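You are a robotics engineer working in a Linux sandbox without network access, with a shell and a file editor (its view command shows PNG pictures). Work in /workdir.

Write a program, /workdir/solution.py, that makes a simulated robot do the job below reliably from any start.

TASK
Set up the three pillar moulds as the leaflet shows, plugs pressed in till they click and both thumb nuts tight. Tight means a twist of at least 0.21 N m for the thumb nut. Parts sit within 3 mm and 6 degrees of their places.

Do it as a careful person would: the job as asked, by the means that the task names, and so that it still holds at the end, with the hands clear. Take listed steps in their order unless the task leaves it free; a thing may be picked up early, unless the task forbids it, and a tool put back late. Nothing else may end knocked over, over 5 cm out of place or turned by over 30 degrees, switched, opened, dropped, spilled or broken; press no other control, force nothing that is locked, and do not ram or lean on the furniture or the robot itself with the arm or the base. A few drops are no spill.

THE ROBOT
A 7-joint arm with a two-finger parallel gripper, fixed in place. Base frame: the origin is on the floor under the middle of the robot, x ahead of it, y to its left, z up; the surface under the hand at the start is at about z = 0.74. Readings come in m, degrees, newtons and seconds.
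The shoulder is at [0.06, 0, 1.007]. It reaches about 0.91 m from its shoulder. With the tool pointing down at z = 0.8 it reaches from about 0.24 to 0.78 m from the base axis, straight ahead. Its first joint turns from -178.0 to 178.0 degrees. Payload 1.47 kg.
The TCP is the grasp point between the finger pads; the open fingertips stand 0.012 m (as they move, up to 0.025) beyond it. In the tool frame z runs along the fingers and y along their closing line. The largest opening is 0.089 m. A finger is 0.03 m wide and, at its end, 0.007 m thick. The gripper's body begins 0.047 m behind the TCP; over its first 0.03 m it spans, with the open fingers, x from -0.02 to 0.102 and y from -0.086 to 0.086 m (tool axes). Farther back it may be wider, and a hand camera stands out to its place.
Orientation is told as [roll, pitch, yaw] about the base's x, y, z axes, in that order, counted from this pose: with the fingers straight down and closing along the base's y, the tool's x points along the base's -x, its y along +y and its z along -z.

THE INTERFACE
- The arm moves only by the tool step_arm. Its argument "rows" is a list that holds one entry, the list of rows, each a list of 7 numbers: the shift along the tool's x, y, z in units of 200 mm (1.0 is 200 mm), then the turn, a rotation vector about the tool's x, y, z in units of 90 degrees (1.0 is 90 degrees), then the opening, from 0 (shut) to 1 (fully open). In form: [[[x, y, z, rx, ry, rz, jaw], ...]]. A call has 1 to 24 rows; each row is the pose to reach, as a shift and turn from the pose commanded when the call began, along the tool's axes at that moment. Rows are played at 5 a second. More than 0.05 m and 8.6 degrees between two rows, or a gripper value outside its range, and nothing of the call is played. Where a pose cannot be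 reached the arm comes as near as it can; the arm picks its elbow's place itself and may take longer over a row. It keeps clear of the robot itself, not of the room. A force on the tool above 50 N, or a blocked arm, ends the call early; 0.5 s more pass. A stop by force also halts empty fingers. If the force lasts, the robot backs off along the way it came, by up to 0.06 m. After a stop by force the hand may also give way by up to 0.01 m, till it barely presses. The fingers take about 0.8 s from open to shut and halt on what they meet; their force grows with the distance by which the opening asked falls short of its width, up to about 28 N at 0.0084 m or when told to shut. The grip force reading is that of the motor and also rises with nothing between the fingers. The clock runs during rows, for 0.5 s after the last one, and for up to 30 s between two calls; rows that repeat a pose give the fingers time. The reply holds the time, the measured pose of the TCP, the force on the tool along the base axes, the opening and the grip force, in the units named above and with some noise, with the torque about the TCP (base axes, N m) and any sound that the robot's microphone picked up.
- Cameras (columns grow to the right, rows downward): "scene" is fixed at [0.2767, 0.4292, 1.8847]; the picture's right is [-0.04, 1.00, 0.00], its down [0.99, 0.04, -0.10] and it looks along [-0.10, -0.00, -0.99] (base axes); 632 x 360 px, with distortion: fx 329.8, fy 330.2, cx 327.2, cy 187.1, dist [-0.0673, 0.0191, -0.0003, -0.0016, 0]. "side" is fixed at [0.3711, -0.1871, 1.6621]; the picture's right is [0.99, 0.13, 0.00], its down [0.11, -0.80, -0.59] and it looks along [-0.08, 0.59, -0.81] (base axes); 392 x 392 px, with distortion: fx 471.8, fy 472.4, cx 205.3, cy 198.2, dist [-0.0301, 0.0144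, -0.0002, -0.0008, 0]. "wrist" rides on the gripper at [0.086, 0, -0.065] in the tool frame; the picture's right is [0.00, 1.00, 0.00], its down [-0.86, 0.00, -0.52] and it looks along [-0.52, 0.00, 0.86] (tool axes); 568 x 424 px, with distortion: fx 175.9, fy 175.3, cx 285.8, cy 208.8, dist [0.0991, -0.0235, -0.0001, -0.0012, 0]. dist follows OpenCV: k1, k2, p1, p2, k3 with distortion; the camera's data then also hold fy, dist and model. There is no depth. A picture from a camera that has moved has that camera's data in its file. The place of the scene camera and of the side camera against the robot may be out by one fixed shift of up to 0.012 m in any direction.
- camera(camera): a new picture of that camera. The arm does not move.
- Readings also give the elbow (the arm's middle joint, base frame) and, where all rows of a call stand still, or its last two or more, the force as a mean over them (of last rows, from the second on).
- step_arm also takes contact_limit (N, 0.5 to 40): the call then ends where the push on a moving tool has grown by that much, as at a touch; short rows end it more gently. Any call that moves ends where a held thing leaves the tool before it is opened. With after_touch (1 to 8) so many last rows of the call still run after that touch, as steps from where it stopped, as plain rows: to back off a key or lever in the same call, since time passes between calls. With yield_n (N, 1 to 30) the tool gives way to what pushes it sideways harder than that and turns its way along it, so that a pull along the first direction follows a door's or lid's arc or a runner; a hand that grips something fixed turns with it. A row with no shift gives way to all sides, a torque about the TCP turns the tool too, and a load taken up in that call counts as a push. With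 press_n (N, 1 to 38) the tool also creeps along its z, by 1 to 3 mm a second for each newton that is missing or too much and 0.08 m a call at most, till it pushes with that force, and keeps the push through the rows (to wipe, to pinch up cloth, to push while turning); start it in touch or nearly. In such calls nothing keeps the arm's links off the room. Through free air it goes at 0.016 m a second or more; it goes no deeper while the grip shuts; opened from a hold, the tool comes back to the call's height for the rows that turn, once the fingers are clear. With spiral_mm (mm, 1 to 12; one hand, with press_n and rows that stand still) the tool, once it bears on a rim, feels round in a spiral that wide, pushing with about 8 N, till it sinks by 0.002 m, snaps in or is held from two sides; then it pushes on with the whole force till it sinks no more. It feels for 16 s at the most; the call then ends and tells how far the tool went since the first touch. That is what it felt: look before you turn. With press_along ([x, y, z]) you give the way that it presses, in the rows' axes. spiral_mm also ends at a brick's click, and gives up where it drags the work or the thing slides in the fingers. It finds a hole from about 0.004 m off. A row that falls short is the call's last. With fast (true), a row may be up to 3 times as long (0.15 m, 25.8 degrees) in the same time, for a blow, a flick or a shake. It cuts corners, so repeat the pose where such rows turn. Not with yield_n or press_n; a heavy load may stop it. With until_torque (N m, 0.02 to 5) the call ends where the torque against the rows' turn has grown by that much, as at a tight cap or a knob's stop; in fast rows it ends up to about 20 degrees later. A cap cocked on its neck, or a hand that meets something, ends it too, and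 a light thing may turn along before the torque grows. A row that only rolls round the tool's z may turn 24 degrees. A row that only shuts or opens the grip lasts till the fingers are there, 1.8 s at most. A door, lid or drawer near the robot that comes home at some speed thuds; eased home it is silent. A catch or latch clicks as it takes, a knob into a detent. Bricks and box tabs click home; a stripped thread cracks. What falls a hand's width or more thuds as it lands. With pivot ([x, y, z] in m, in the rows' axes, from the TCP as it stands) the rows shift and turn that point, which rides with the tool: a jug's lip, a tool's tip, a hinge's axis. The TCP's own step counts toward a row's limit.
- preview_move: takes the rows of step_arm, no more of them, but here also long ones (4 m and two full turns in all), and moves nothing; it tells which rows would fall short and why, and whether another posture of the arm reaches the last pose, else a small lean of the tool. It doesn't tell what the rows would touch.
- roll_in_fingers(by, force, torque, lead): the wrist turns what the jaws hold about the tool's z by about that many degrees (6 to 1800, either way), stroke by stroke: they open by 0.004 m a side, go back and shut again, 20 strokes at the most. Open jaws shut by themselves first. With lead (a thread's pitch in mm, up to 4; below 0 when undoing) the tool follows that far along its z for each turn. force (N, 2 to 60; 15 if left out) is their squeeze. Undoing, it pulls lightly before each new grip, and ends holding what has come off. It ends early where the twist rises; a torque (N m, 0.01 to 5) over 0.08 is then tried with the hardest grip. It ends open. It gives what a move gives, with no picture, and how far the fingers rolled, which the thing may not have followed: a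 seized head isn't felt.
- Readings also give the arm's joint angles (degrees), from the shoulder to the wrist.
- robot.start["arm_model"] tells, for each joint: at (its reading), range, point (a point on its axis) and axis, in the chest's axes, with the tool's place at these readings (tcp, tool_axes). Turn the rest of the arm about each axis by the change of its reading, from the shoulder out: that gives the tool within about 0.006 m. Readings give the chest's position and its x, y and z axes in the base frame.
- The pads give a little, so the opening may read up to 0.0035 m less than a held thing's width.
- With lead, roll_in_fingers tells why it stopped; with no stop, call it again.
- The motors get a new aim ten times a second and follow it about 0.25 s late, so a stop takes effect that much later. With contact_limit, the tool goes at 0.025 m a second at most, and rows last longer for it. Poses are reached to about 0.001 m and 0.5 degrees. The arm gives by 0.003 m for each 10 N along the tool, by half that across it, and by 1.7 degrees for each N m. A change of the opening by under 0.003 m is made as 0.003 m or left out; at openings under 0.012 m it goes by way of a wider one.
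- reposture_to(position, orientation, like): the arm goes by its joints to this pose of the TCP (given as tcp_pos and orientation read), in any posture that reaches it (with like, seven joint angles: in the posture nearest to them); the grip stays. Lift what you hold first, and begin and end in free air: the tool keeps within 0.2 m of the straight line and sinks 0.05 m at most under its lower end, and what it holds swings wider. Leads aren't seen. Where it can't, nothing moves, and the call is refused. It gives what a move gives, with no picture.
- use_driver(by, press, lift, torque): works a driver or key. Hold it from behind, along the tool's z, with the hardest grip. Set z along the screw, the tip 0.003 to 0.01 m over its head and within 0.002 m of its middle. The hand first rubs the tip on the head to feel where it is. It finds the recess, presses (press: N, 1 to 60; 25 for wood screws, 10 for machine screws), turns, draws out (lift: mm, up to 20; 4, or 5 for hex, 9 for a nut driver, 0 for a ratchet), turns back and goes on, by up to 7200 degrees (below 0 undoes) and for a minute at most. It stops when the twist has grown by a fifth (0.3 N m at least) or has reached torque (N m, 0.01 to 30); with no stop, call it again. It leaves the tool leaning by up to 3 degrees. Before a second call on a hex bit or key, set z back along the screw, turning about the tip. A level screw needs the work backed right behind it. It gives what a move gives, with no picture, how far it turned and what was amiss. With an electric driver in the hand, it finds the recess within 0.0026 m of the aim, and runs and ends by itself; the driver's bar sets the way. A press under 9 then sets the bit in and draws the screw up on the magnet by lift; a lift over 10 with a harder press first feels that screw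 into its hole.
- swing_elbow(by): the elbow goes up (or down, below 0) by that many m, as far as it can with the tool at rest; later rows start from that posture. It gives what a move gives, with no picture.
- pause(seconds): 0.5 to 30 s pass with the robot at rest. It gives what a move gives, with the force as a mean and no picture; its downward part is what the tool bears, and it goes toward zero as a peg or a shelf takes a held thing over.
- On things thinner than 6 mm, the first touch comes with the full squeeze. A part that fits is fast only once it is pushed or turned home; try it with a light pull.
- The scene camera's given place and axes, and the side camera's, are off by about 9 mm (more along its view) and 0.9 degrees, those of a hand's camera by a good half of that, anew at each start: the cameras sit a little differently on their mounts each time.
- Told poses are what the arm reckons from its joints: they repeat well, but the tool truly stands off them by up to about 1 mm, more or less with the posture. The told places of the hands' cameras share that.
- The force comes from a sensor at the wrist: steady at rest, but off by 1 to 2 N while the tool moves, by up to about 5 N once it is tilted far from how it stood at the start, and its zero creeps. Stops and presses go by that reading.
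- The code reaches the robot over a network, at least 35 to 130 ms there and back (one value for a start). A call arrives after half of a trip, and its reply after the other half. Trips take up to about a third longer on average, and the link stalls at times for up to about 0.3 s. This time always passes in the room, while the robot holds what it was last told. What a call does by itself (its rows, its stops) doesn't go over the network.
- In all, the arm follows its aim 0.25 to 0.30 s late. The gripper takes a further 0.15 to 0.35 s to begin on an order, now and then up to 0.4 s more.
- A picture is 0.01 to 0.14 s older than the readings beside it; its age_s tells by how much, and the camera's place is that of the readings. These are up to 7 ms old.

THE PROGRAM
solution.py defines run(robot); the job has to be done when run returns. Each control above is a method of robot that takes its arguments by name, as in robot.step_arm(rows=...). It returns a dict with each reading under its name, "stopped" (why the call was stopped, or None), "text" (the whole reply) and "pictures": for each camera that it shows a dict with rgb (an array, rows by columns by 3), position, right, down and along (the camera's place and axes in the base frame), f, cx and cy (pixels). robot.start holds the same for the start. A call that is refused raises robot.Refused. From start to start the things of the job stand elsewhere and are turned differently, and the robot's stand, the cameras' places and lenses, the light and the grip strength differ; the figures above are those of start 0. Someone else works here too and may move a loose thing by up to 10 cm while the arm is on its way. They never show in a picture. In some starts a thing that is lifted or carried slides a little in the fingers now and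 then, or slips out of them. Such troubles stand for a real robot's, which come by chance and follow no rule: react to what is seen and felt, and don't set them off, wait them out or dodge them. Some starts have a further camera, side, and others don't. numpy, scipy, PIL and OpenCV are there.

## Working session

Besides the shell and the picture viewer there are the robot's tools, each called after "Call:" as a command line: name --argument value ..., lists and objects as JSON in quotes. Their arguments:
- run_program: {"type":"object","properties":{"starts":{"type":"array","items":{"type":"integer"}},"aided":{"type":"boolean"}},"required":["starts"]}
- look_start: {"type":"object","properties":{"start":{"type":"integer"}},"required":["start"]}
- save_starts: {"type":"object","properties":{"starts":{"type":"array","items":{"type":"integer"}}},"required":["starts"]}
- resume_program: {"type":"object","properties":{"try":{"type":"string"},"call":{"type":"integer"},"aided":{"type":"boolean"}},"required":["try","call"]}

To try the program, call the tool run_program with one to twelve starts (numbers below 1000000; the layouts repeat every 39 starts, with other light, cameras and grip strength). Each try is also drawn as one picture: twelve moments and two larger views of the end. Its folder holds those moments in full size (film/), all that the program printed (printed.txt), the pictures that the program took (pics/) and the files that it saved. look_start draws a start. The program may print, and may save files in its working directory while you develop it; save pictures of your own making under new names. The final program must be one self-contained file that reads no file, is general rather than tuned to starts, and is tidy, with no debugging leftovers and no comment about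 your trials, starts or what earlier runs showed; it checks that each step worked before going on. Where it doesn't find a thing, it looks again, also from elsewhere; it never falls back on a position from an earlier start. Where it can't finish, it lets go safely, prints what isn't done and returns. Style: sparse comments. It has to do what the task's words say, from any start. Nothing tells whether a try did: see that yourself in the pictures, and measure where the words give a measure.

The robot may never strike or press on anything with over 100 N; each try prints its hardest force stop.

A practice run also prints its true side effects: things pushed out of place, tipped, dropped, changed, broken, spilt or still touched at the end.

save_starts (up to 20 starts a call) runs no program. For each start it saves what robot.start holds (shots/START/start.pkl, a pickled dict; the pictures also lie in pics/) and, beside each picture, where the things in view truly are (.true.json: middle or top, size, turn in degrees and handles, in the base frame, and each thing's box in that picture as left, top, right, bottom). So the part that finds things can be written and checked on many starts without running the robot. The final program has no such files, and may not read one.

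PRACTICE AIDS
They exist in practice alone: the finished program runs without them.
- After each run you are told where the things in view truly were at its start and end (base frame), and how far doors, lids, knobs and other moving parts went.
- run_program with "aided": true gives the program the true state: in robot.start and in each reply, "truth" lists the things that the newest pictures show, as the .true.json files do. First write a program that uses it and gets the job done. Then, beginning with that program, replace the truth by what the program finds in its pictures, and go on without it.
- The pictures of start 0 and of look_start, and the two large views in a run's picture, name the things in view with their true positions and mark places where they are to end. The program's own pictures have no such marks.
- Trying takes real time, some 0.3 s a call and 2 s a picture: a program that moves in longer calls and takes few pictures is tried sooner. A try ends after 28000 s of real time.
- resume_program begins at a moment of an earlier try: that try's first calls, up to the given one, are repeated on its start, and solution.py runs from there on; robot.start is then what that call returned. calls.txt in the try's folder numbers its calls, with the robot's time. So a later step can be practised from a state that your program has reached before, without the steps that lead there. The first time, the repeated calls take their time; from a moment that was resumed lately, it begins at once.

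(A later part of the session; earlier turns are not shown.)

```bash
cd /workdir; cat src/c_*.py
```

```text
# ---------------------------------------------------------------- the things on the table

COLOURS = ("yellow", "red", "blue")
TAN = np.array([0, 0, -1.0])
TINTS = np.array([[0, 1.0, -1.0], [1.0, -1.0, 0], [-1.0, 0, 1.0]])
PLUG_FOOT, PLUG_FLANGE, PLUG_HOLE, PLUG_HEIGHT = 8.2, 13.3, 15.5, 24.3
TUBE_HEIGHT, TUBE_WALL = 80.0, 2.7
BAR_HEIGHT, BAR_TOP = 14.0, 119.0
NUT_COLLAR, NUT_RADIUS, NUT_HEIGHT = 4.0, 13.6, 15.2
PIN_LENGTH, PIN_HEAD, PIN_RADIUS, PIN_FOOT = 117.0, 19.0, 7.5, 8.0
BLOCK_HEIGHT = 40.0
BOXES = {"bar": (125.0, 9.0), "block": (65.0, 25.0)}      # half length, half width
LEAFLET_HALF, LEAFLET_HEIGHT, LEAFLET_LEAN = 210.0, 300.0, 0.17
RESTS = {"plug": (113, 53, 180, 0), "tube": (90, 65, 0), "nut": (90, 180, 0), "pin": (86.5, 78, 95, 104)}


@dataclass(eq=False)
class Part:
    kind: str
    size: int = 0
    at: np.ndarray = None       # the middle of its foot
    yaw: float = 0.0
    lean: float = 0.0           # how far it is tipped over, with its foot towards yaw
    seated: bool = False

    def __str__(self):
        which = {"plug": COLOURS, "tube": ("slim", "medium", "wide")}.get(self.kind)
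        return f"{which[self.size]} {self.kind}" if which else self.kind

    @property
    def stack(self):
        """Its shape as cylinders (radius, bottom, top), from the foot up."""
        more = 4.0 * self.size
        return {"plug": [(12.7 + more, 0, PLUG_FOOT), (18.8 + more, PLUG_FOOT, PLUG_FLANGE),
                         (14.1 + more, PLUG_FLANGE, PLUG_HEIGHT)],
                "tube": [(18 + more, 0, TUBE_HEIGHT)],
                "bar": [(BOXES["bar"][1], 0, BAR_HEIGHT)],
                "block": [(BOXES["block"][1], 0, BLOCK_HEIGHT)],
                "nut": [(7.5, 0, NUT_COLLAR), (NUT_RADIUS, NUT_COLLAR, NUT_HEIGHT)],
                "pin": [(1.3, 0, PIN_LENGTH - PIN_HEAD), (PIN_RADIUS, PIN_LENGTH - PIN_HEAD, PIN_LENGTH)]}[self.kind]

    @property
    def tipped(self):
        return abs(self.lean) > 30

    @property
    def round(self):
        """Whether it looks the same from all sides."""
        return self.kind not in BOXES and self.lean % 180 == 0

    @property
    def radius(self):
        return max(self.stack)[0]

    @property
    def height(self):
        return self.stack[-1][2]

    @property
    def width(self):
        """How wide it is in the fingers."""
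        return 2 * (self.radius if self.tipped else self.stack[-1][0])

    @property
    def axes(self):
        return tool_axes([0, 0, 0, self.yaw, self.lean]) * [1, -1, -1]

    @property
    def waist(self):
        """The middle of its widest piece."""
        return self.at + np.mean(max(self.stack)[1:]) * self.axes[:, 2]

    @property
    def points(self):
        if self.kind in BOXES:
            ends = np.outer(BOXES[self.kind], [-1, 1]).ravel()
            return self.at + block_points((*ends, 0), (*ends, self.height), 8) @ self.axes.T
        rings = [radius * heading(np.arange(0, 360, 30.0)) + z * UP
                 for radius, low, high in self.stack for z in np.linspace(low, high, int((high - low) / 25) + 2)]
        return self.at + np.vstack(rings) @ self.axes.T

    @property
    def prism(self):
        """The room it takes: x, y, yaw, half length, half width, rounding, top."""
        if not self.lean:
            extent = (*BOXES[self.kind], 0) if self.kind in BOXES else (0, 0, self.radius)
            return (*self.at[:2], self.yaw, *extent, self.at[2] + self.height)
        points = self.points @ spin(self.yaw)
        low, high = points.min(0), points.max(0)
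        return (*(spin(self.yaw) @ (low + high) / 2)[:2], self.yaw, *(high - low)[:2] / 2, 0, high[2])

    @property
    def top(self):
        return self.prism[6]

    def placed(self, waist, yaw, lean):
        part = replace(self, at=np.zeros(3), yaw=yaw, lean=lean)
        return replace(part, at=waist - part.waist)

    def resting(self, place, yaw, lean, floor=0.0):
        """The part on a level floor, with its waist over that place."""
        part = self.placed(place, yaw, lean)
        return replace(part, at=part.at + (floor - part.points[:, 2].min()) * UP)

    def outline(self, view):
        axes, tipped = self.axes, self.tipped
        eye, top = (view.position - self.at) @ axes, self.height * UP

        def bores(radius, count):
            return [only(circle(z * UP, radius, count=count), facing > 20)
                    for z, facing in ((0, -eye[2]), (self.height, eye[2] - self.height))]

        if self.kind == "bar":
            lines = ([circle(top + [x, 0, 0], 8.7, tint, 16) for x, tint in zip(SOCKET_X, TINTS)]
                     + [circle(top + [x, 0, 0], 4.6, DARK, 16) for x in POST_X])
        elif self.kind == "tube":
            outside = silhouette(eye, self.stack, [SHINY if tipped else DARK])
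            lines = bores(self.radius - TUBE_WALL, 48) + [only(outside, tipped | (outside[:, 2] == self.height))]
        elif self.kind == "pin":
            lines = [silhouette(eye, self.stack, [SHINY * (tipped or self.at[2] > BAR_TOP), DARK])]
        elif self.kind == "nut":
            lines = [silhouette(eye, self.stack, [TINTS[0]] * 2)] + bores(3.9, 24)
        else:
            hole = circle(PLUG_HOLE * UP, 2.0, count=20)
            lines = [silhouette(eye, self.stack, [TINTS[self.size]] * 3), only(hole, unit(eye)[2] > 0.6)]
        outline = np.vstack(lines)
        outline[:, :9] = (outline[:, :9].reshape(-1, 3) @ axes.T).reshape(-1, 9)
        outline[:, :3] += self.at
        return outline


def beside(points, prism):
    """How far points are from an upright prism, seen from above."""
    x, y, yaw, length, width, rounding, _ = prism
    flat = abs((points[..., :2] - [x, y]) @ spin(yaw)[:2, :2]) - [length, width]
    return norm(np.maximum(flat, 0)) + np.minimum(flat.max(-1), 0) - rounding


@dataclass
class Leaflet:
    at: np.ndarray              # the middle of its front foot edge
    yaw: float

    @property
    def prism(self):
        return (*(self.at + 48 * heading(self.yaw + 90))[:2], self.yaw, LEAFLET_HALF + 22, 48, 0, LEAFLET_HEIGHT)

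    def face(self, xs, zs):
        x, z = np.meshgrid(xs, zs)
        return self.at + np.stack([x, z * LEAFLET_LEAN, z], -1) @ spin(self.yaw).T

    def local(self, points):
        """Along its foot, in front of its leaning face, and up."""
        x, y, z = np.moveaxis((points - self.at) @ spin(self.yaw), -1, 0)
        return x, (z * LEAFLET_LEAN - y) / np.hypot(1, LEAFLET_LEAN), z

    def distance(self, points):
        x, ahead, z = self.local(points)
        gaps = np.stack([ahead, abs(x) - LEAFLET_HALF, z - LEAFLET_HEIGHT], -1)
        return norm(np.maximum(gaps, 0)) + np.minimum(gaps.max(-1), 0)

    def covers(self, eye, points):
        (eye_x, near, _), (x, far, _) = self.local(eye), self.local(points)
        across = eye_x + (x - eye_x) * near / np.maximum(near - far, 1e-6)
        return (far < 4) & (np.minimum(abs(across), abs(x)) < LEAFLET_HALF + 2)


def find_leaflet(views):
    """Its face is the plane on which the views agree; its sides show against the tan wall."""
    def agreement(guess):
        face = Leaflet(np.array([0, guess[0], 0]), guess[1]).face(np.arange(-120, 121, 3), np.arange(15, 200, 3))
        prints = []
        for view in near:
            rgb, seen = view.colours(face)
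            grey = np.log(rgb.mean(-1) + 0.1)
            detail = np.clip(grey - cv2.GaussianBlur(grey, (0, 0), 4), -0.15, 0.15)
            prints.append(detail * cv2.erode(np.float32(seen), np.ones((5, 5))))
        return (sum(prints) ** 2 - sum(one ** 2 for one in prints)).sum()

    near = [view for view in views if abs(view.position[0]) < 200]
    y, yaw = max(itertools.product(range(50, 170, 5), range(-15, 16, 3)), key=agreement)
    y, yaw = max(itertools.product(range(y - 4, y + 5), range(yaw - 2, yaw + 3)), key=agreement)
    leaflet = Leaflet(np.array([0.0, y, 0.0]), yaw)
    xs = np.arange(-450, 451)
    face = leaflet.face(xs, np.arange(130, 230, 3))
    step = np.r_[np.ones(25), -np.ones(25)]
    score = np.zeros(len(xs))
    for view in views:
        rgb, seen = view.colours(face)
        tan = ramp(chroma(rgb)[1], 0.02, 0.08)
        score += (smooth(tan, step[None]) * (smooth(seen, abs(step)[None]) > 49.5)).sum(0)
    width = int(2 * LEAFLET_HALF)
    middle = xs[np.argmax(score[:-width] - score[width:])] + LEAFLET_HALF
    return Leaflet(leaflet.at + middle * heading(yaw), yaw)


def find_table(views, leaflet):
    """The white table's left, right, front and back edges; the wall rises from the last."""
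    def outline(values, view):
        left, right, front, back = values
        edges = np.vstack([segment([left, -90, 0], [left, 180, 0], [1, 0, 0], count=16),
                           segment([right, -90, 0], [right, 180, 0], [-1, 0, 0], TAN, 16),
                           segment([-460, front, 0], [460, front, 0], [0, 1, 0], count=40),
                           segment([-460, back, 0], [460, back, 0], [0, -1, 0], TAN, 60)])
        return only(edges, ~leaflet.covers(view.position, edges[:, :3]))

    left, right, front, back = fit_outline(views, [-485, 485, -115, 205], outline, (20, 10, 4, 2))[0]
    return np.array([min(left, -right), max(right, -left), front, back])


def chroma(rgb):
    """Red against green, and green against blue."""
    total = rgb.sum(-1) + 0.05
    return (rgb[..., 0] - rgb[..., 1]) / total, (rgb[..., 1] - rgb[..., 2]) / total


def ramp(value, low, high):
    return np.clip((value - low) / (high - low), 0, 1)


def looks(colour, rgb):
    """How much each pixel has this colour, from 0 to 1."""
    redness, yellowness = chroma(rgb)
    if colour == "yellow":
        return ramp(yellowness, 0.11, 0.16) * ramp(yellowness - redness, 0.0, 0.05)
    if colour == "brass":
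        return np.maximum(looks("yellow", rgb), ramp(rgb.mean(-1), 1.03, 1.13))
    if colour == "red":
        return ramp(redness - yellowness, 0.08, 0.16)
    if colour == "blue":
        return ramp(-yellowness, 0.06, 0.11)
    return ramp(rgb.mean(-1), 0.6, 0.45) * ramp(abs(redness), 0.07, 0.045) * ramp(abs(yellowness + 0.01), 0.09, 0.06)


def ring_kernel(inner, outer, step):
    half = int(outer / step) + 1
    offsets = plane_grid(*[step * np.arange(-half, half + 1)] * 2, 0)
    weight = ramp(norm(offsets), inner - step / 2, inner + step / 2) * ramp(norm(offsets), outer + step / 2, outer - step / 2)
    return np.float32(weight / weight.sum()), np.float32(unit(offsets))


def smooth(image, kernel):
    return cv2.filter2D(np.float32(image), -1, kernel, borderType=cv2.BORDER_CONSTANT)


def blob(colour, radius, gap):
    """Scores a patch of one colour with other colours round it."""
    def score(rgb, seen, step):
        mask = looks(colour, rgb) * seen
        disc, ring = ring_kernel(-9, radius - 1, step)[0], ring_kernel(radius + gap, radius + gap + 5, step)[0]
        support = smooth(seen, disc)
        return smooth(mask, disc) / (support + 0.01) - smooth(mask, ring) / (smooth(seen, ring) + 0.01), support
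    return score


def rim(radius):
    """Scores a grey ring that is darker inside."""
    def score(rgb, seen, step):
        grey = np.log(rgb.mean(-1) + 0.1)
        slope = np.stack([cv2.Sobel(grey, -1, *order) / 8 / step for order in ((1, 0), (0, 1))], -1)
        slope *= (seen / np.hypot(norm(slope), 0.03))[..., None]
        ring, outward = ring_kernel(radius - TUBE_WALL - 1, radius - TUBE_WALL + 0.5, step)
        rise = sum(smooth(slope[..., k], ring * outward[..., k]) for k in (0, 1))
        redness, yellowness = chroma(rgb)
        tinted = np.maximum(ramp(abs(redness), 0.03, 0.06), ramp(abs(yellowness), 0.05, 0.1)) * seen
        support = smooth(seen, ring)
        return (rise - smooth(tinted, ring_kernel(radius - TUBE_WALL + 0.5, radius - 0.5, step)[0])) / (support + 0.01), support
    return score


def streak(part):
    """Scores the long edges and highlights of a lying tube, with its ends."""
    def score(rgb, seen, step):
        grey = np.log(rgb.mean(-1) + 0.1)
        slope = np.stack([cv2.Sobel(grey, -1, *order) / 8 / step for order in ((1, 0), (0, 1))], -1)
        slope *= (cv2.erode(np.float32(seen), np.ones((3, 3))) / np.hypot(norm(slope), 0.015))[..., None]
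        along, over = abs(np.moveaxis(slope @ spin(part.yaw)[:2, :2], -1, 0))
        x, y = abs(np.moveaxis(plane_grid(*[step * np.arange(-28, 29)] * 2, 0) @ spin(part.yaw)[:, :2], -1, 0))
        body, ends, beyond = (np.float32(zone / zone.sum()) for zone in (
            (x < 35) & (y < part.radius + 3), (abs(x - 40) < 4) & (y < part.radius - 3), (abs(x - 50) < 4) & (y < part.radius)))
        stripes = over - along
        return smooth(stripes, body) + (smooth(along, ends) - smooth(np.maximum(stripes, 0), beyond)) / 2, smooth(seen, body)
    return score


def score_map(views, leaflet, grid, score):
    """A score over a level grid, averaged over the views; steep ones count most."""
    total = weights = np.zeros(grid.shape[:2])
    for view in views:
        rgb, seen = view.colours(grid)
        value, support = score(rgb, seen & ~leaflet.covers(view.position, grid), grid[0, 1, 0] - grid[0, 0, 0])
        weight = ramp(support, 0.5, 0.9) * unit(view.position - grid)[..., 2] ** 4
        total, weights = total + weight * value, weights + weight
    return total / (weights + 0.02)


def around(place, reach):
    return np.add.outer(place[:2], [-reach, reach]).ravel()


def spot(part, views, leaflet, area, others=()):
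    """The likeliest place of a part within (x0, x1, y0, y1), apart from the others: score, part."""
    def grid_at(z, step=2.0, margin=32):
        return plane_grid(np.arange(area[0] - margin, area[1] + margin, step),
                          np.arange(area[2] - margin, area[3] + margin, step), part.at[2] + z)

    if part.kind == "bar":
        grid = grid_at(BAR_HEIGHT, margin=90)
        yellow, score, blue = (score_map(views, leaflet, grid, blob(colour, 8, 3)) for colour in COLOURS)
    else:
        grid, scorer = {
            "plug": lambda: (grid_at(PLUG_FLANGE), blob(COLOURS[part.size], part.radius, 4)),
            "tube": lambda: (grid_at(TUBE_HEIGHT, 1.0), rim(part.radius)),
            "nut": lambda: (grid_at(NUT_HEIGHT - 5), blob("brass", NUT_RADIUS, 2)),
            "pin": lambda: (grid_at(PIN_LENGTH - PIN_HEAD / 2), blob("black", PIN_RADIUS, 6)),
        }[part.kind]()
        score = score_map(views, leaflet, grid, scorer)
    x, y = grid[..., 0], grid[..., 1]
    score[(x < area[0]) | (x > area[1]) | (y < area[2]) | (y > area[3])] = -1
    for other in others:
        score[beside(grid, other.prism) < part.radius - 4] = -1
    if part.kind != "bar":
        best = np.unravel_index(score.argmax(), score.shape)
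        return score[best], replace(part, at=np.array([x[best], y[best], part.at[2]]))

    cells = np.column_stack(np.unravel_index(np.argsort(-score, axis=None)[:60], score.shape))
    yaws = np.arange(-180, 180, 1.0)
    total = score[tuple(cells.T)][:, None]
    for marks, offset in ((yellow, SOCKET_X[0]), (blue, SOCKET_X[2])):
        there = np.float32(cells[:, None, ::-1] + heading(yaws)[:, :2] * (offset - SOCKET_X[1]) / 2)
        total = total + cv2.remap(np.float32(marks), there[..., 0], there[..., 1], cv2.INTER_LINEAR)
    cell, turn = np.unravel_index(total.argmax(), total.shape)
    at = grid[tuple(cells[cell])] - SOCKET_X[1] * heading(yaws[turn]) - BAR_HEIGHT * UP
    return total.max() / 3, replace(part, at=at, yaw=yaws[turn])


def spot_tipped(part, views, leaflet, area, others):
    """The likeliest place of a part that may lie any way up, apart from these prisms."""
    grid = plane_grid(np.arange(area[0] - 60, area[1] + 60, 2.0), np.arange(area[2] - 60, area[3] + 60, 2.0), part.radius)
    if part.kind == "tube":
        scorers = [streak(replace(part, yaw=yaw)) for yaw in range(0, 180, 15)]
    else:
        colour = {"plug": COLOURS[part.size], "nut": "brass", "pin": "black"}[part.kind]
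        scorers = [blob(colour, min(0.8 * part.radius + 1, 14), part.radius - 2)]
    score = np.max([score_map(views, leaflet, grid, scorer) for scorer in scorers], 0)
    x, y = grid[..., 0], grid[..., 1]
    score[(x < area[0]) | (x > area[1]) | (y < area[2]) | (y > area[3])] = -1
    for prism in others:
        score[beside(grid, prism) < 4] = -1
    return grid[np.unravel_index(score.argmax(), score.shape)]


def best_fit(fits):
    return max(fits, key=lambda fit: fit[0])


def recognise(part, place, floor, views):
    """How a part rests near that place: share, part."""
    fits = []
    for lean in RESTS[part.kind]:
        yaws = range(0, 360, 15 if part.kind in ("pin", "tube") else 30) if lean % 180 else [0]
        share, seen = best_fit(measure(part.resting(place, yaw, lean, floor), views, reaches=(14, 8, 5, 3, 2)) for yaw in yaws)
        free_share, free = measure(seen, views, np.eye(3), tipping=lean % 180 > 0)
        fits += [(share + 0.1 * (lean == 0), seen), (free_share - 0.12 + 0.1 * (lean == 0), free)]
    return best_fit(fits)


def measure(part, views, directions=np.eye(3)[:2], reaches=(5, 3, 2), tipping=False):
    """Turns the part and shifts it along these directions till its outline fits the nearest views: share, part."""
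    views = [view for view in views if view.colours(part.points)[1].mean() > 0.2]
    views = sorted(views, key=lambda view: norm(view.position - part.at))[:3]
    if not views:
        return 0.0, part

    def moved(values):
        return part.placed(part.waist + values[2:] @ directions,
                           part.yaw + (not part.round) * values[0], part.lean + tipping * values[1])

    values, share = fit_outline(views, np.zeros(len(directions) + 2),
                                lambda values, view: moved(values).outline(view), reaches, 0.05)
    return share, moved(values)
```

```bash
cd /workdir; cat src/d_*.py
```

```text
# ---------------------------------------------------------------- planning

STEPS = ("plug", "tube", "bar", "nut", "pin")
SEAT_Z = {"plug": 12.0, "tube": 25.0, "bar": BAR_TOP - BAR_HEIGHT, "nut": POST_TOP, "pin": 21.0}
GRIP_Z = {"plug": 15.0, "tube": 52.0, "bar": 3.0, "nut": 4.0, "pin": 90.0}
STEEPEST_FIT = {"plug": 0, "tube": 20, "bar": 20, "nut": 0, "pin": 65}
WOBBLES = {"plug": (0, 12, -12, 24, -24), "nut": (0, 10, -10, 18, -18)}     # leans from which a part drops onto its foot
TILTS = range(-40, 61, 5)
YAWS = np.arange(-180.0, 180.0, 5.0)
PLAY = 12.0
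WALL_GAP = 6.0
PASSING = 12.0
HEADROOM, LOADED_Z, EMPTY_Z = 24.0, 16.0, 150.0


@dataclass
class Grasp:
    turn: float                 # the hand's yaw and tilt against the part's
    tilt: float
    offset: np.ndarray          # the part's waist in the tool frame
    width: float

    @property
    def endwise(self):
        return self.turn % 180 != 0

    def pose(self, part, yaw=None):
        """The hand's pose with the part between the shut fingers, and turned to yaw if one is given."""
        tilt = wrap(self.tilt + part.lean * np.cos(np.radians(self.turn)))
        if part.kind == "tube":
            tilt = wrap(2 * tilt) / 2
        pose = np.stack(np.broadcast_arrays(0.0, 0.0, 0.0, (part.yaw if yaw is None else yaw) + self.turn, tilt), -1)
        pose[..., :3] = part.waist - tool_axes(pose) @ self.offset
        return pose

    def holding(self, part, pose):
        """The part as it is held with the hand at pose."""
        lean = part.lean if self.endwise else (pose[4] - self.tilt) * np.cos(np.radians(self.turn))
        return part.placed(pose[:3] + tool_axes(pose) @ self.offset, pose[3] - self.turn, lean)


def grasp_of(part, turn=0, tilt=0, along=0):
    """With the hand at this tilt, and so far along the part from the usual place."""
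    axes, tip = tool_axes([0, 0, 0, part.yaw + turn, tilt]), tip_reach(part.width)
    slant = wrap(tilt - part.lean * np.cos(np.radians(turn)))
    if turn % 180:
        width, depth = (PIN_HEAD, 5) if part.kind == "pin" else (part.height, 14)
        return Grasp(turn, tilt, np.array([-tilt / 8, 0, tip_reach(width) + part.radius - depth]), width)
    if part.tipped and along:
        width, crossing = 2 * part.stack[0][0], part.waist - along * part.axes[:, 2]
        crossing[2] = max(crossing[2] - 4, 0.8)
        return Grasp(turn, slant, [0, 0, tip_reach(width)] + (part.waist - crossing) @ axes, width)
    if part.tipped:
        depth, rise = min(part.waist[2] - 2, 9), abs(axes[2, 0])
        inside = min(depth / (2 * rise + 1e-6), 15.5)
        offset = np.array([np.sign(tilt) * (inside - 15.5), 0, tip - (depth - inside * rise) / -axes[2, 2]])
        return Grasp(turn, slant, offset, part.width)
    off_middle = -np.clip(0.3 * tilt, -10, 10)
    corner = (15.5 - abs(off_middle)) * abs(axes[2, 0])
    crossing = part.at + along * heading(part.yaw) + (GRIP_Z[part.kind] + corner) * UP
    return Grasp(turn, slant, [off_middle, 0, tip] + (part.waist - crossing) @ axes, part.width)


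@dataclass
class Move:
    cost: float
    part: Part
    yaw: float                  # the side from which a round part is taken
    grasp: Grasp
    goal: Part


def cheapest(moves):
    return min(filter(None, moves), key=lambda move: move.cost, default=None)


def prism_distance(points, prism):
    side, above = beside(points, prism), points[..., 2] - prism[6]
    return np.hypot(np.maximum(side, 0), np.maximum(above, 0)) + np.minimum(np.maximum(side, above), 0)


@functools.lru_cache(None)
def hand_points(opening):
    return np.vstack(hand_pieces(opening))


def tip_height(poses, opening):
    tilt = np.radians(poses[..., 4])
    return poses[..., 2] - tip_reach(opening) * np.cos(tilt) - 15.5 * abs(np.sin(tilt))


def sloped(poses):
    """The poses raised so that they climb and sink in ramps."""
    poses = np.array(poses)
    apart = abs(np.subtract.outer(*[np.arange(len(poses))] * 2))
    poses[:, 2] = (poses[:, 2] - 32 * np.maximum(apart - 1, 0)).max(1)
    return poses


def hovering(pose, part):
    """The pose raised till the fingertips are just over the part."""
    return raised(pose, part.top + 25 - tip_height(pose, part.width))


@dataclass
class Bench:
    """What stands where, and how the hand can get at it."""
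    arm: Arm
    leaflet: Leaflet
    edges: np.ndarray
    parts: list = field(default_factory=list)
    failed: list = field(default_factory=list)      # hand poses at which a part could not be taken

    def loose(self, kind=None):
        return [part for part in self.parts if not part.seated and kind in (None, part.kind)]

    def without(self, *parts):
        return replace(self, parts=[part for part in self.parts if part not in parts])

    def plus(self, *parts):
        return replace(self, parts=self.parts + list(parts))

    def solids(self):
        fixed = [(0, 0, 0, *BASE_HALF, 0, BASE_TOP), (0, 0, 0, 146, 11, 0, 8)]
        fixed += [(x, 0, 0, 0, 0, bore + 4, SOCKET_TOP) for x, bore in zip(SOCKET_X, SOCKET_BORE)]
        fixed += [(x, 0, 0, 0, 0, POST_RADIUS, POST_TOP) for x in POST_X]
        fixed += [(edge + side * 270, 0, 0, 130, 300, 0, 130) for edge, side in zip(self.edges[:2], (-1, 1))]
        return fixed + [part.prism for part in self.parts]

    def floor(self, place):
        return BASE_TOP * (beside(place, self.solids()[0]) < 0)

    def gap(self, points, enough=25.0):
        """The least distance from these points to anything but the table top."""
        least = min(enough, self.edges[3] + WALL_GAP - points[:, 1].max(), self.leaflet.distance(points).min())
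        low, high = points.min(0), points.max(0)
        for shape in self.solids():
            reach = np.hypot(*shape[3:5]) + shape[5] + least
            if low[2] < shape[6] + least and (low[:2] - reach < shape[:2]).all() and (high[:2] + reach > shape[:2]).all():
                near = points[points[:, 2] < shape[6] + max(least, 1)]
                least = min(least, prism_distance(near, shape).min(initial=least))
        return least

    def clearance(self, pose, opening, load=None):
        """The room round the hand, the forearm and a load given in the tool frame."""
        hand = hand_points(round(opening))
        points = pose[:3] + (hand if load is None else np.vstack([hand, load])) @ tool_axes(pose).T
        least = min(self.gap(points), points[:len(hand)][hand[:, 2] < -20, 2].min() - 3)
        if abs(pose[4]) > 22 and least > 0:
            arm = self.arm.posture(pose)
            links = np.vstack([np.linspace(arm.head, arm.wrist, 4), np.linspace(arm.wrist, arm.elbow, 12)])
            least = min(least, self.gap(links, 85) - 60)
        return least

    def above(self, poses, part):
        """The poses raised till the part is clear of all that stands on the table."""
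        top = max([POST_TOP] + [other.top for other in self.parts])
        return poses + [0, 0, max(top + 20 - part.points[:, 2].min(), 20), 0, 0]

    def ranked(self, part, width, poses, costs):
        """The poses that leave room to hold the part and are within reach, cheapest first: cost, index."""
        costs = costs + self.arm.posture([poses, self.above(poses, part)]).strain.max(0)
        if part.kind == "pin" and not part.tipped:      # it may lean in the fingers, best along the bar
            costs = costs + 12 * abs(heading(poses[:, 3])[:, 1])
        for pose in self.failed:
            costs = costs + 25 * ((norm(poses[:, :3] - pose[:3]) < 20) & (abs(wrap(poses[:, 3] - pose[3])) < 40))
        queue = sorted((cost, False, k) for k, cost in enumerate(costs) if np.isfinite(cost))
        while queue:
            cost, checked, k = heapq.heappop(queue)
            if checked:
                yield cost, k
                continue
            room = self.clearance(poses[k], width + PLAY)
            if room > 2.5:
                heapq.heappush(queue, (cost + 0.2 * max(0, 14 - room) ** 2, True, k))

    def grasps(self, part, steepest=180, reach=100):
        """The ways to take a part, cheapest first and one for each slant in the fingers; reach limits a bar's along."""
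        others = self.without(part)
        yaws = YAWS if part.round else np.array([part.yaw])
        alongs = range(-reach, reach + 1, 20) if part.kind == "bar" else [0]
        families = [itertools.product((0,) if part.round else (0, 180), TILTS, alongs)]
        if part.kind == "pin" and part.tipped:
            families.append(itertools.product((0, 180), [0], range(30, 100, 20)))
        if abs(part.lean - 90) < 13:
            families.append(itertools.product((90, -90), TILTS, [0]))
        slants = set()
        for rank, family in enumerate(families):
            options = [(grasp_of(part, turn, tilt, along), 30 * rank + 0.5 * abs(tilt) + 0.15 * abs(along))
                       for turn, tilt, along in family]
            options = [(grasp, cost) for grasp, cost in options if (90 if grasp.endwise else abs(grasp.tilt)) <= steepest]
            if not options:
                continue
            poses = np.vstack([grasp.pose(part, yaws) for grasp, _ in options])
            costs = np.repeat([cost for _, cost in options], len(yaws))
            for cost, k in others.ranked(part, options[0][0].width, poses, costs):
                grasp = options[k // len(yaws)][0]
                if (grasp.turn, grasp.tilt) not in slants:
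                    slants.add((grasp.turn, grasp.tilt))
                    yield Move(cost, part, yaws[k % len(yaws)], grasp, None)

    def can_take(self, part):
        return next(self.grasps(part), None) is not None

    def seat(self, part):
        """The part as it is to stand just after it has been put in."""
        x = {"bar": 0.0}.get(part.kind, SOCKET_X[part.size])
        if part.kind in ("nut", "pin"):
            taken = [other.at[0] for other in self.parts if other.seated and other.kind == part.kind]
            x = next(x for x in (POST_X if part.kind == "nut" else SOCKET_X) if all(abs(x - used) > 20 for used in taken))
        return replace(part, at=np.array([x, 0.0, SEAT_Z[part.kind]]), yaw=0.0, lean=0.0, seated=True)

    def before(self, kind):
        """The bench once all the steps before this one are done."""
        bench = self
        for part in self.loose():
            if STEPS.index(part.kind) < STEPS.index(kind):
                bench = bench.without(part).plus(bench.seat(part))
        return bench

    def stroke(self, nut):
        """The hand's first and last yaw in the widest free clockwise turn of a nut on its post."""
        bench = replace(self, parts=[])
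        nut = replace(nut, at=np.array([*nut.at[:2], BAR_TOP]))
        yaws = bearing(nut.at - self.arm.shoulder) + np.arange(160, -161, -10)
        free = [bench.clearance(pose, nut.width + PLAY + 4) > 6 for pose in grasp_of(nut).pose(nut, yaws)]
        turns = [(yaws[a], yaws[b]) for a in range(len(yaws)) for b in range(a, min(a + 18, len(yaws))) if all(free[a:b + 1])]
        return max(turns, key=lambda turn: turn[0] - turn[1] - 0.01 * abs(sum(turn) - 2 * yaws[16]), default=(yaws[16],) * 2)

    def fitting(self, part):
        """The cheapest move from where a part stands straight to its seat."""
        if part.tipped and (part.kind != "pin" or abs(part.lean) != RESTS["pin"][0]):
            return None
        goal, best = self.seat(part), None
        under = STEPS[:min(STEPS.index(part.kind), 3)]
        others = self.without(part, *[other for other in self.parts if other.seated and other.kind in under])
        yaws = np.zeros(1) if part.kind == "bar" else np.array(self.stroke(goal)[:1]) if part.kind == "nut" else YAWS
        for move in self.grasps(part, STEEPEST_FIT[part.kind], 40):
            if best and move.cost >= best.cost:
                break
            turning = 0.05 * np.maximum(0, abs(wrap(yaws - move.yaw)) - 60)
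            for cost, k in itertools.islice(others.ranked(goal, part.width, move.grasp.pose(goal, yaws), turning), 1):
                cost += move.cost + 0.5 * abs(move.grasp.tilt) * (not part.tipped)
                best = cheapest([best, replace(move, cost=cost, goal=replace(goal, yaw=yaws[k]))])
        return best

    def parking(self, part, leans):
        """The cheapest move that leaves a part at one of these leans where the next one is easy."""
        others = self.without(part)
        then = others.before(part.kind)
        left, right, front, back = self.edges
        spots = plane_grid(np.arange(left + 60, right - 59, 25), np.arange(front + 55, back - 70, 20), 0).reshape(-1, 3)
        room = np.min([beside(spots, prism) for prism in others.solids()] + [self.leaflet.distance(spots)], 0) - part.radius
        spots, costs = spots[room > 15], (0.3 * np.maximum(0, 90 - room) + 0.03 * norm(spots - part.at) + 0.1 * abs(spots[:, 1]))[room > 15]
        for move in self.grasps(part):
            shapes = [part.resting(np.zeros(3), 0, lean) for lean in leans if lean > 80 or not move.grasp.endwise]
            shapes = [shape for shape in shapes if TILTS[0] - 10 <= move.grasp.pose(shape)[4] <= TILTS[-1]]
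            options = list(itertools.product(shapes, YAWS[::3]))
            if not options:
                continue
            poses = np.array([move.grasp.pose(shape, yaw) for shape, yaw in options])
            drops = np.maximum(0, -tip_height(poses, move.grasp.width))
            poses[:, 2] += drops
            wobbles = np.array([0 if shape.tipped else abs(shape.lean) / 2 for shape, _ in options])
            poses = (poses[:, None] + np.pad(spots, ((0, 0), (0, 2)))).reshape(-1, 5)
            tried = []
            for cost, k in others.ranked(part, move.grasp.width, poses, np.add.outer(drops + wobbles, costs).ravel()):
                (shape, yaw), spot = options[k // len(spots)], spots[k % len(spots)]
                if any(norm(spot - old) < 60 and (shape.round or abs(wrap(yaw - old_yaw)) < 40) for old, old_yaw in tried):
                    continue
                goal = part.resting(spot, yaw, shape.lean)
                x, y, _ = goal.points.T
                if others.gap(goal.points * [1, 1, 0]) < 15 or y.min() < front + 25 or abs(x).max() > right - 15:
                    continue
                settled = goal if goal.tipped else part.resting(spot, yaw, 0)
                if then.plus(settled).easy(settled) and others.passable(replace(move, goal=goal)):
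                    return replace(move, goal=goal)
                tried.append((spot, yaw))
                if len(tried) > 8:
                    break
        return None

    def passable(self, move):
        start = move.grasp.pose(move.part, move.yaw)
        load = (move.part.points - start[:3]) @ tool_axes(start)
        with contextlib.suppress(NoWay):
            return self.route(start, raised(move.grasp.pose(move.goal), HEADROOM), move.grasp.width, load)

    def easy(self, part):
        """Whether a part can be fitted, or else stood up, from where it is."""
        if part.tipped and part.kind != "pin":
            return self.parking(part, WOBBLES.get(part.kind, [0])) is not None
        move = self.fitting(part)
        return move is not None and move.cost < (80 if part.tipped else 45)

    def clearing(self, part):
        """The cheapest move that makes a part easier to take."""
        move = None
        if part.kind != "pin":
            move = self.parking(part, WOBBLES.get(part.kind, [0]) if part.tipped else [0])
        if not move and (part.tipped or part.kind == "pin"):
            move = self.parking(part, [RESTS[part.kind][0], -RESTS[part.kind][0]][:1 + part.round])
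        return move

    def next_move(self):
        kind = next(kind for kind in STEPS if self.loose(kind))
        movable = [part for part in self.loose() if part.kind != "pin" or part.tipped]
        for part in movable:
            if part.kind != kind and abs(part.at[0]) < 300 and not self.before(part.kind).can_take(part):
                move = self.clearing(part)
                if move:
                    return move
        move = cheapest(map(self.fitting, self.loose(kind)))
        if not move or move.cost > (80 if move.part.tipped else 45):
            detours = filter(None, (self.clearing(part) for part in movable if part.kind == kind))
            move = cheapest([move] + [replace(detour, cost=detour.cost + 45) for detour in detours])
        if move:
            return move
        for part in sorted(self.loose(), key=lambda part: (part not in movable, min(norm(part.at - other.at) for other in self.loose(kind)))):
            freed = self.without(part)
            if any(freed.fitting(other) or freed.clearing(other) for other in freed.loose(kind)):
                move = self.clearing(part)
                if move:
                    return move
        raise Trouble(f"the hand finds no room to take and fit a {kind}")

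    def lifted(self, pose, opening, load):
        """The pose raised till the hand and its load pass over everything. Loads are carried low."""
        points = pose[:3] + hand_points(round(opening))[::3] @ tool_axes(pose).T
        if load is not None:            # a load may slide down a little, the hand doesn't
            points = np.vstack([points + (HEADROOM - PASSING) * UP, pose[:3] + load @ tool_axes(pose).T])
        lift = max(0, (EMPTY_Z if load is None else LOADED_Z) - points[:, 2].min())
        for prism in self.solids():
            low = points[points[:, 2] < prism[6] + HEADROOM - lift]
            if len(low) and beside(pose, prism) < 300:
                lift = max(lift, prism[6] + HEADROOM - low[beside(low, prism) < PASSING, 2].min(initial=np.inf))
        return raised(pose, lift)

    def route(self, start, goal, opening, load=None):
        """Poses from start to a place at or over goal, clear of everything."""
        def room(pose):
            return min(self.clearance(pose, opening, load), self.arm.posture(pose).leeway + 8)

        def steps(a, b):
            return self.arm.line(nodes[a], nodes[b], 36 if load is None else 24)

        def hazard(pose, course):
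            """A load is best carried low over bare table, and neither near the front edge nor towards it."""
            if load is None:
                return 0
            points = pose[:3] + load @ tool_axes(pose).T
            brink = self.edges[2] + 45 - pose[1] - points[:, 2].max() * min(course[1], 0)
            return (pose[2] - z) / 15 + 5 * (self.gap(points * [1, 1, 0]) < 3) + np.clip(brink / 4, 0, 12)

        @functools.lru_cache(None)
        def leg(a, b):
            poses = []
            for pose in steps(a, b):
                poses.append(self.lifted(pose, opening, load))
                if room(poses[-1]) < needed:
                    return np.inf, []
            return sum(1 + hazard(pose, unit(nodes[b][:2] - nodes[a][:2])) for pose in sloped(poses)) + 1, poses

        z = min(start[2], goal[2])
        ends = [np.array([*end[:2], z, *end[3:]]) for end in (start, goal)]
        first, last = (self.lifted(np.array(end), opening, load) for end in (start, goal))
        needed = min(PASSING - 4, room(first) - 1, room(last) - 1)
        hubs = [np.array([x, y, z, end[3], tilt]) for end in ends for y in (-15.0, -46.0, -66.0)
                for x in (end[0], 0.6 * end[0] + 0.4 * self.arm.shoulder[0])
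                for tilt in {round(end[4]), round(end[4]) if load is not None else 0}]
        hubs += [self.arm.home] * (load is None)
        nodes = ends + [hub for hub in hubs if self.arm.posture(hub).leeway > 0]
        queue, reached = [(0, 0, [0])], set()
        while queue:
            _, checked, path = heapq.heappop(queue)
            if path[-1] in reached:
                continue
            cost = sum(leg(a, b)[0] for a, b in zip(path, path[1:]))
            if not checked:
                if np.isfinite(cost):
                    heapq.heappush(queue, (cost + (path[-1] != 1) * len(steps(path[-1], 1)), 1, path))
            elif path[-1] == 1:
                poses = np.array([first] + [pose for a, b in zip(path, path[1:]) for pose in leg(a, b)[1]])
                poses[-1, 2] = max(poses[-1, 2], last[2])
                poses = sloped(poses)
                return [*self.arm.line(start, poses[0], 30), *poses]
            else:
                reached.add(path[-1])
                for k in set(range(len(nodes))) - reached:
                    rest = len(steps(path[-1], k)) + (k != 1) * len(steps(k, 1))
                    heapq.heappush(queue, (cost + rest, 0, path + [k]))
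        raise NoWay("there is no clear way for the hand")
```

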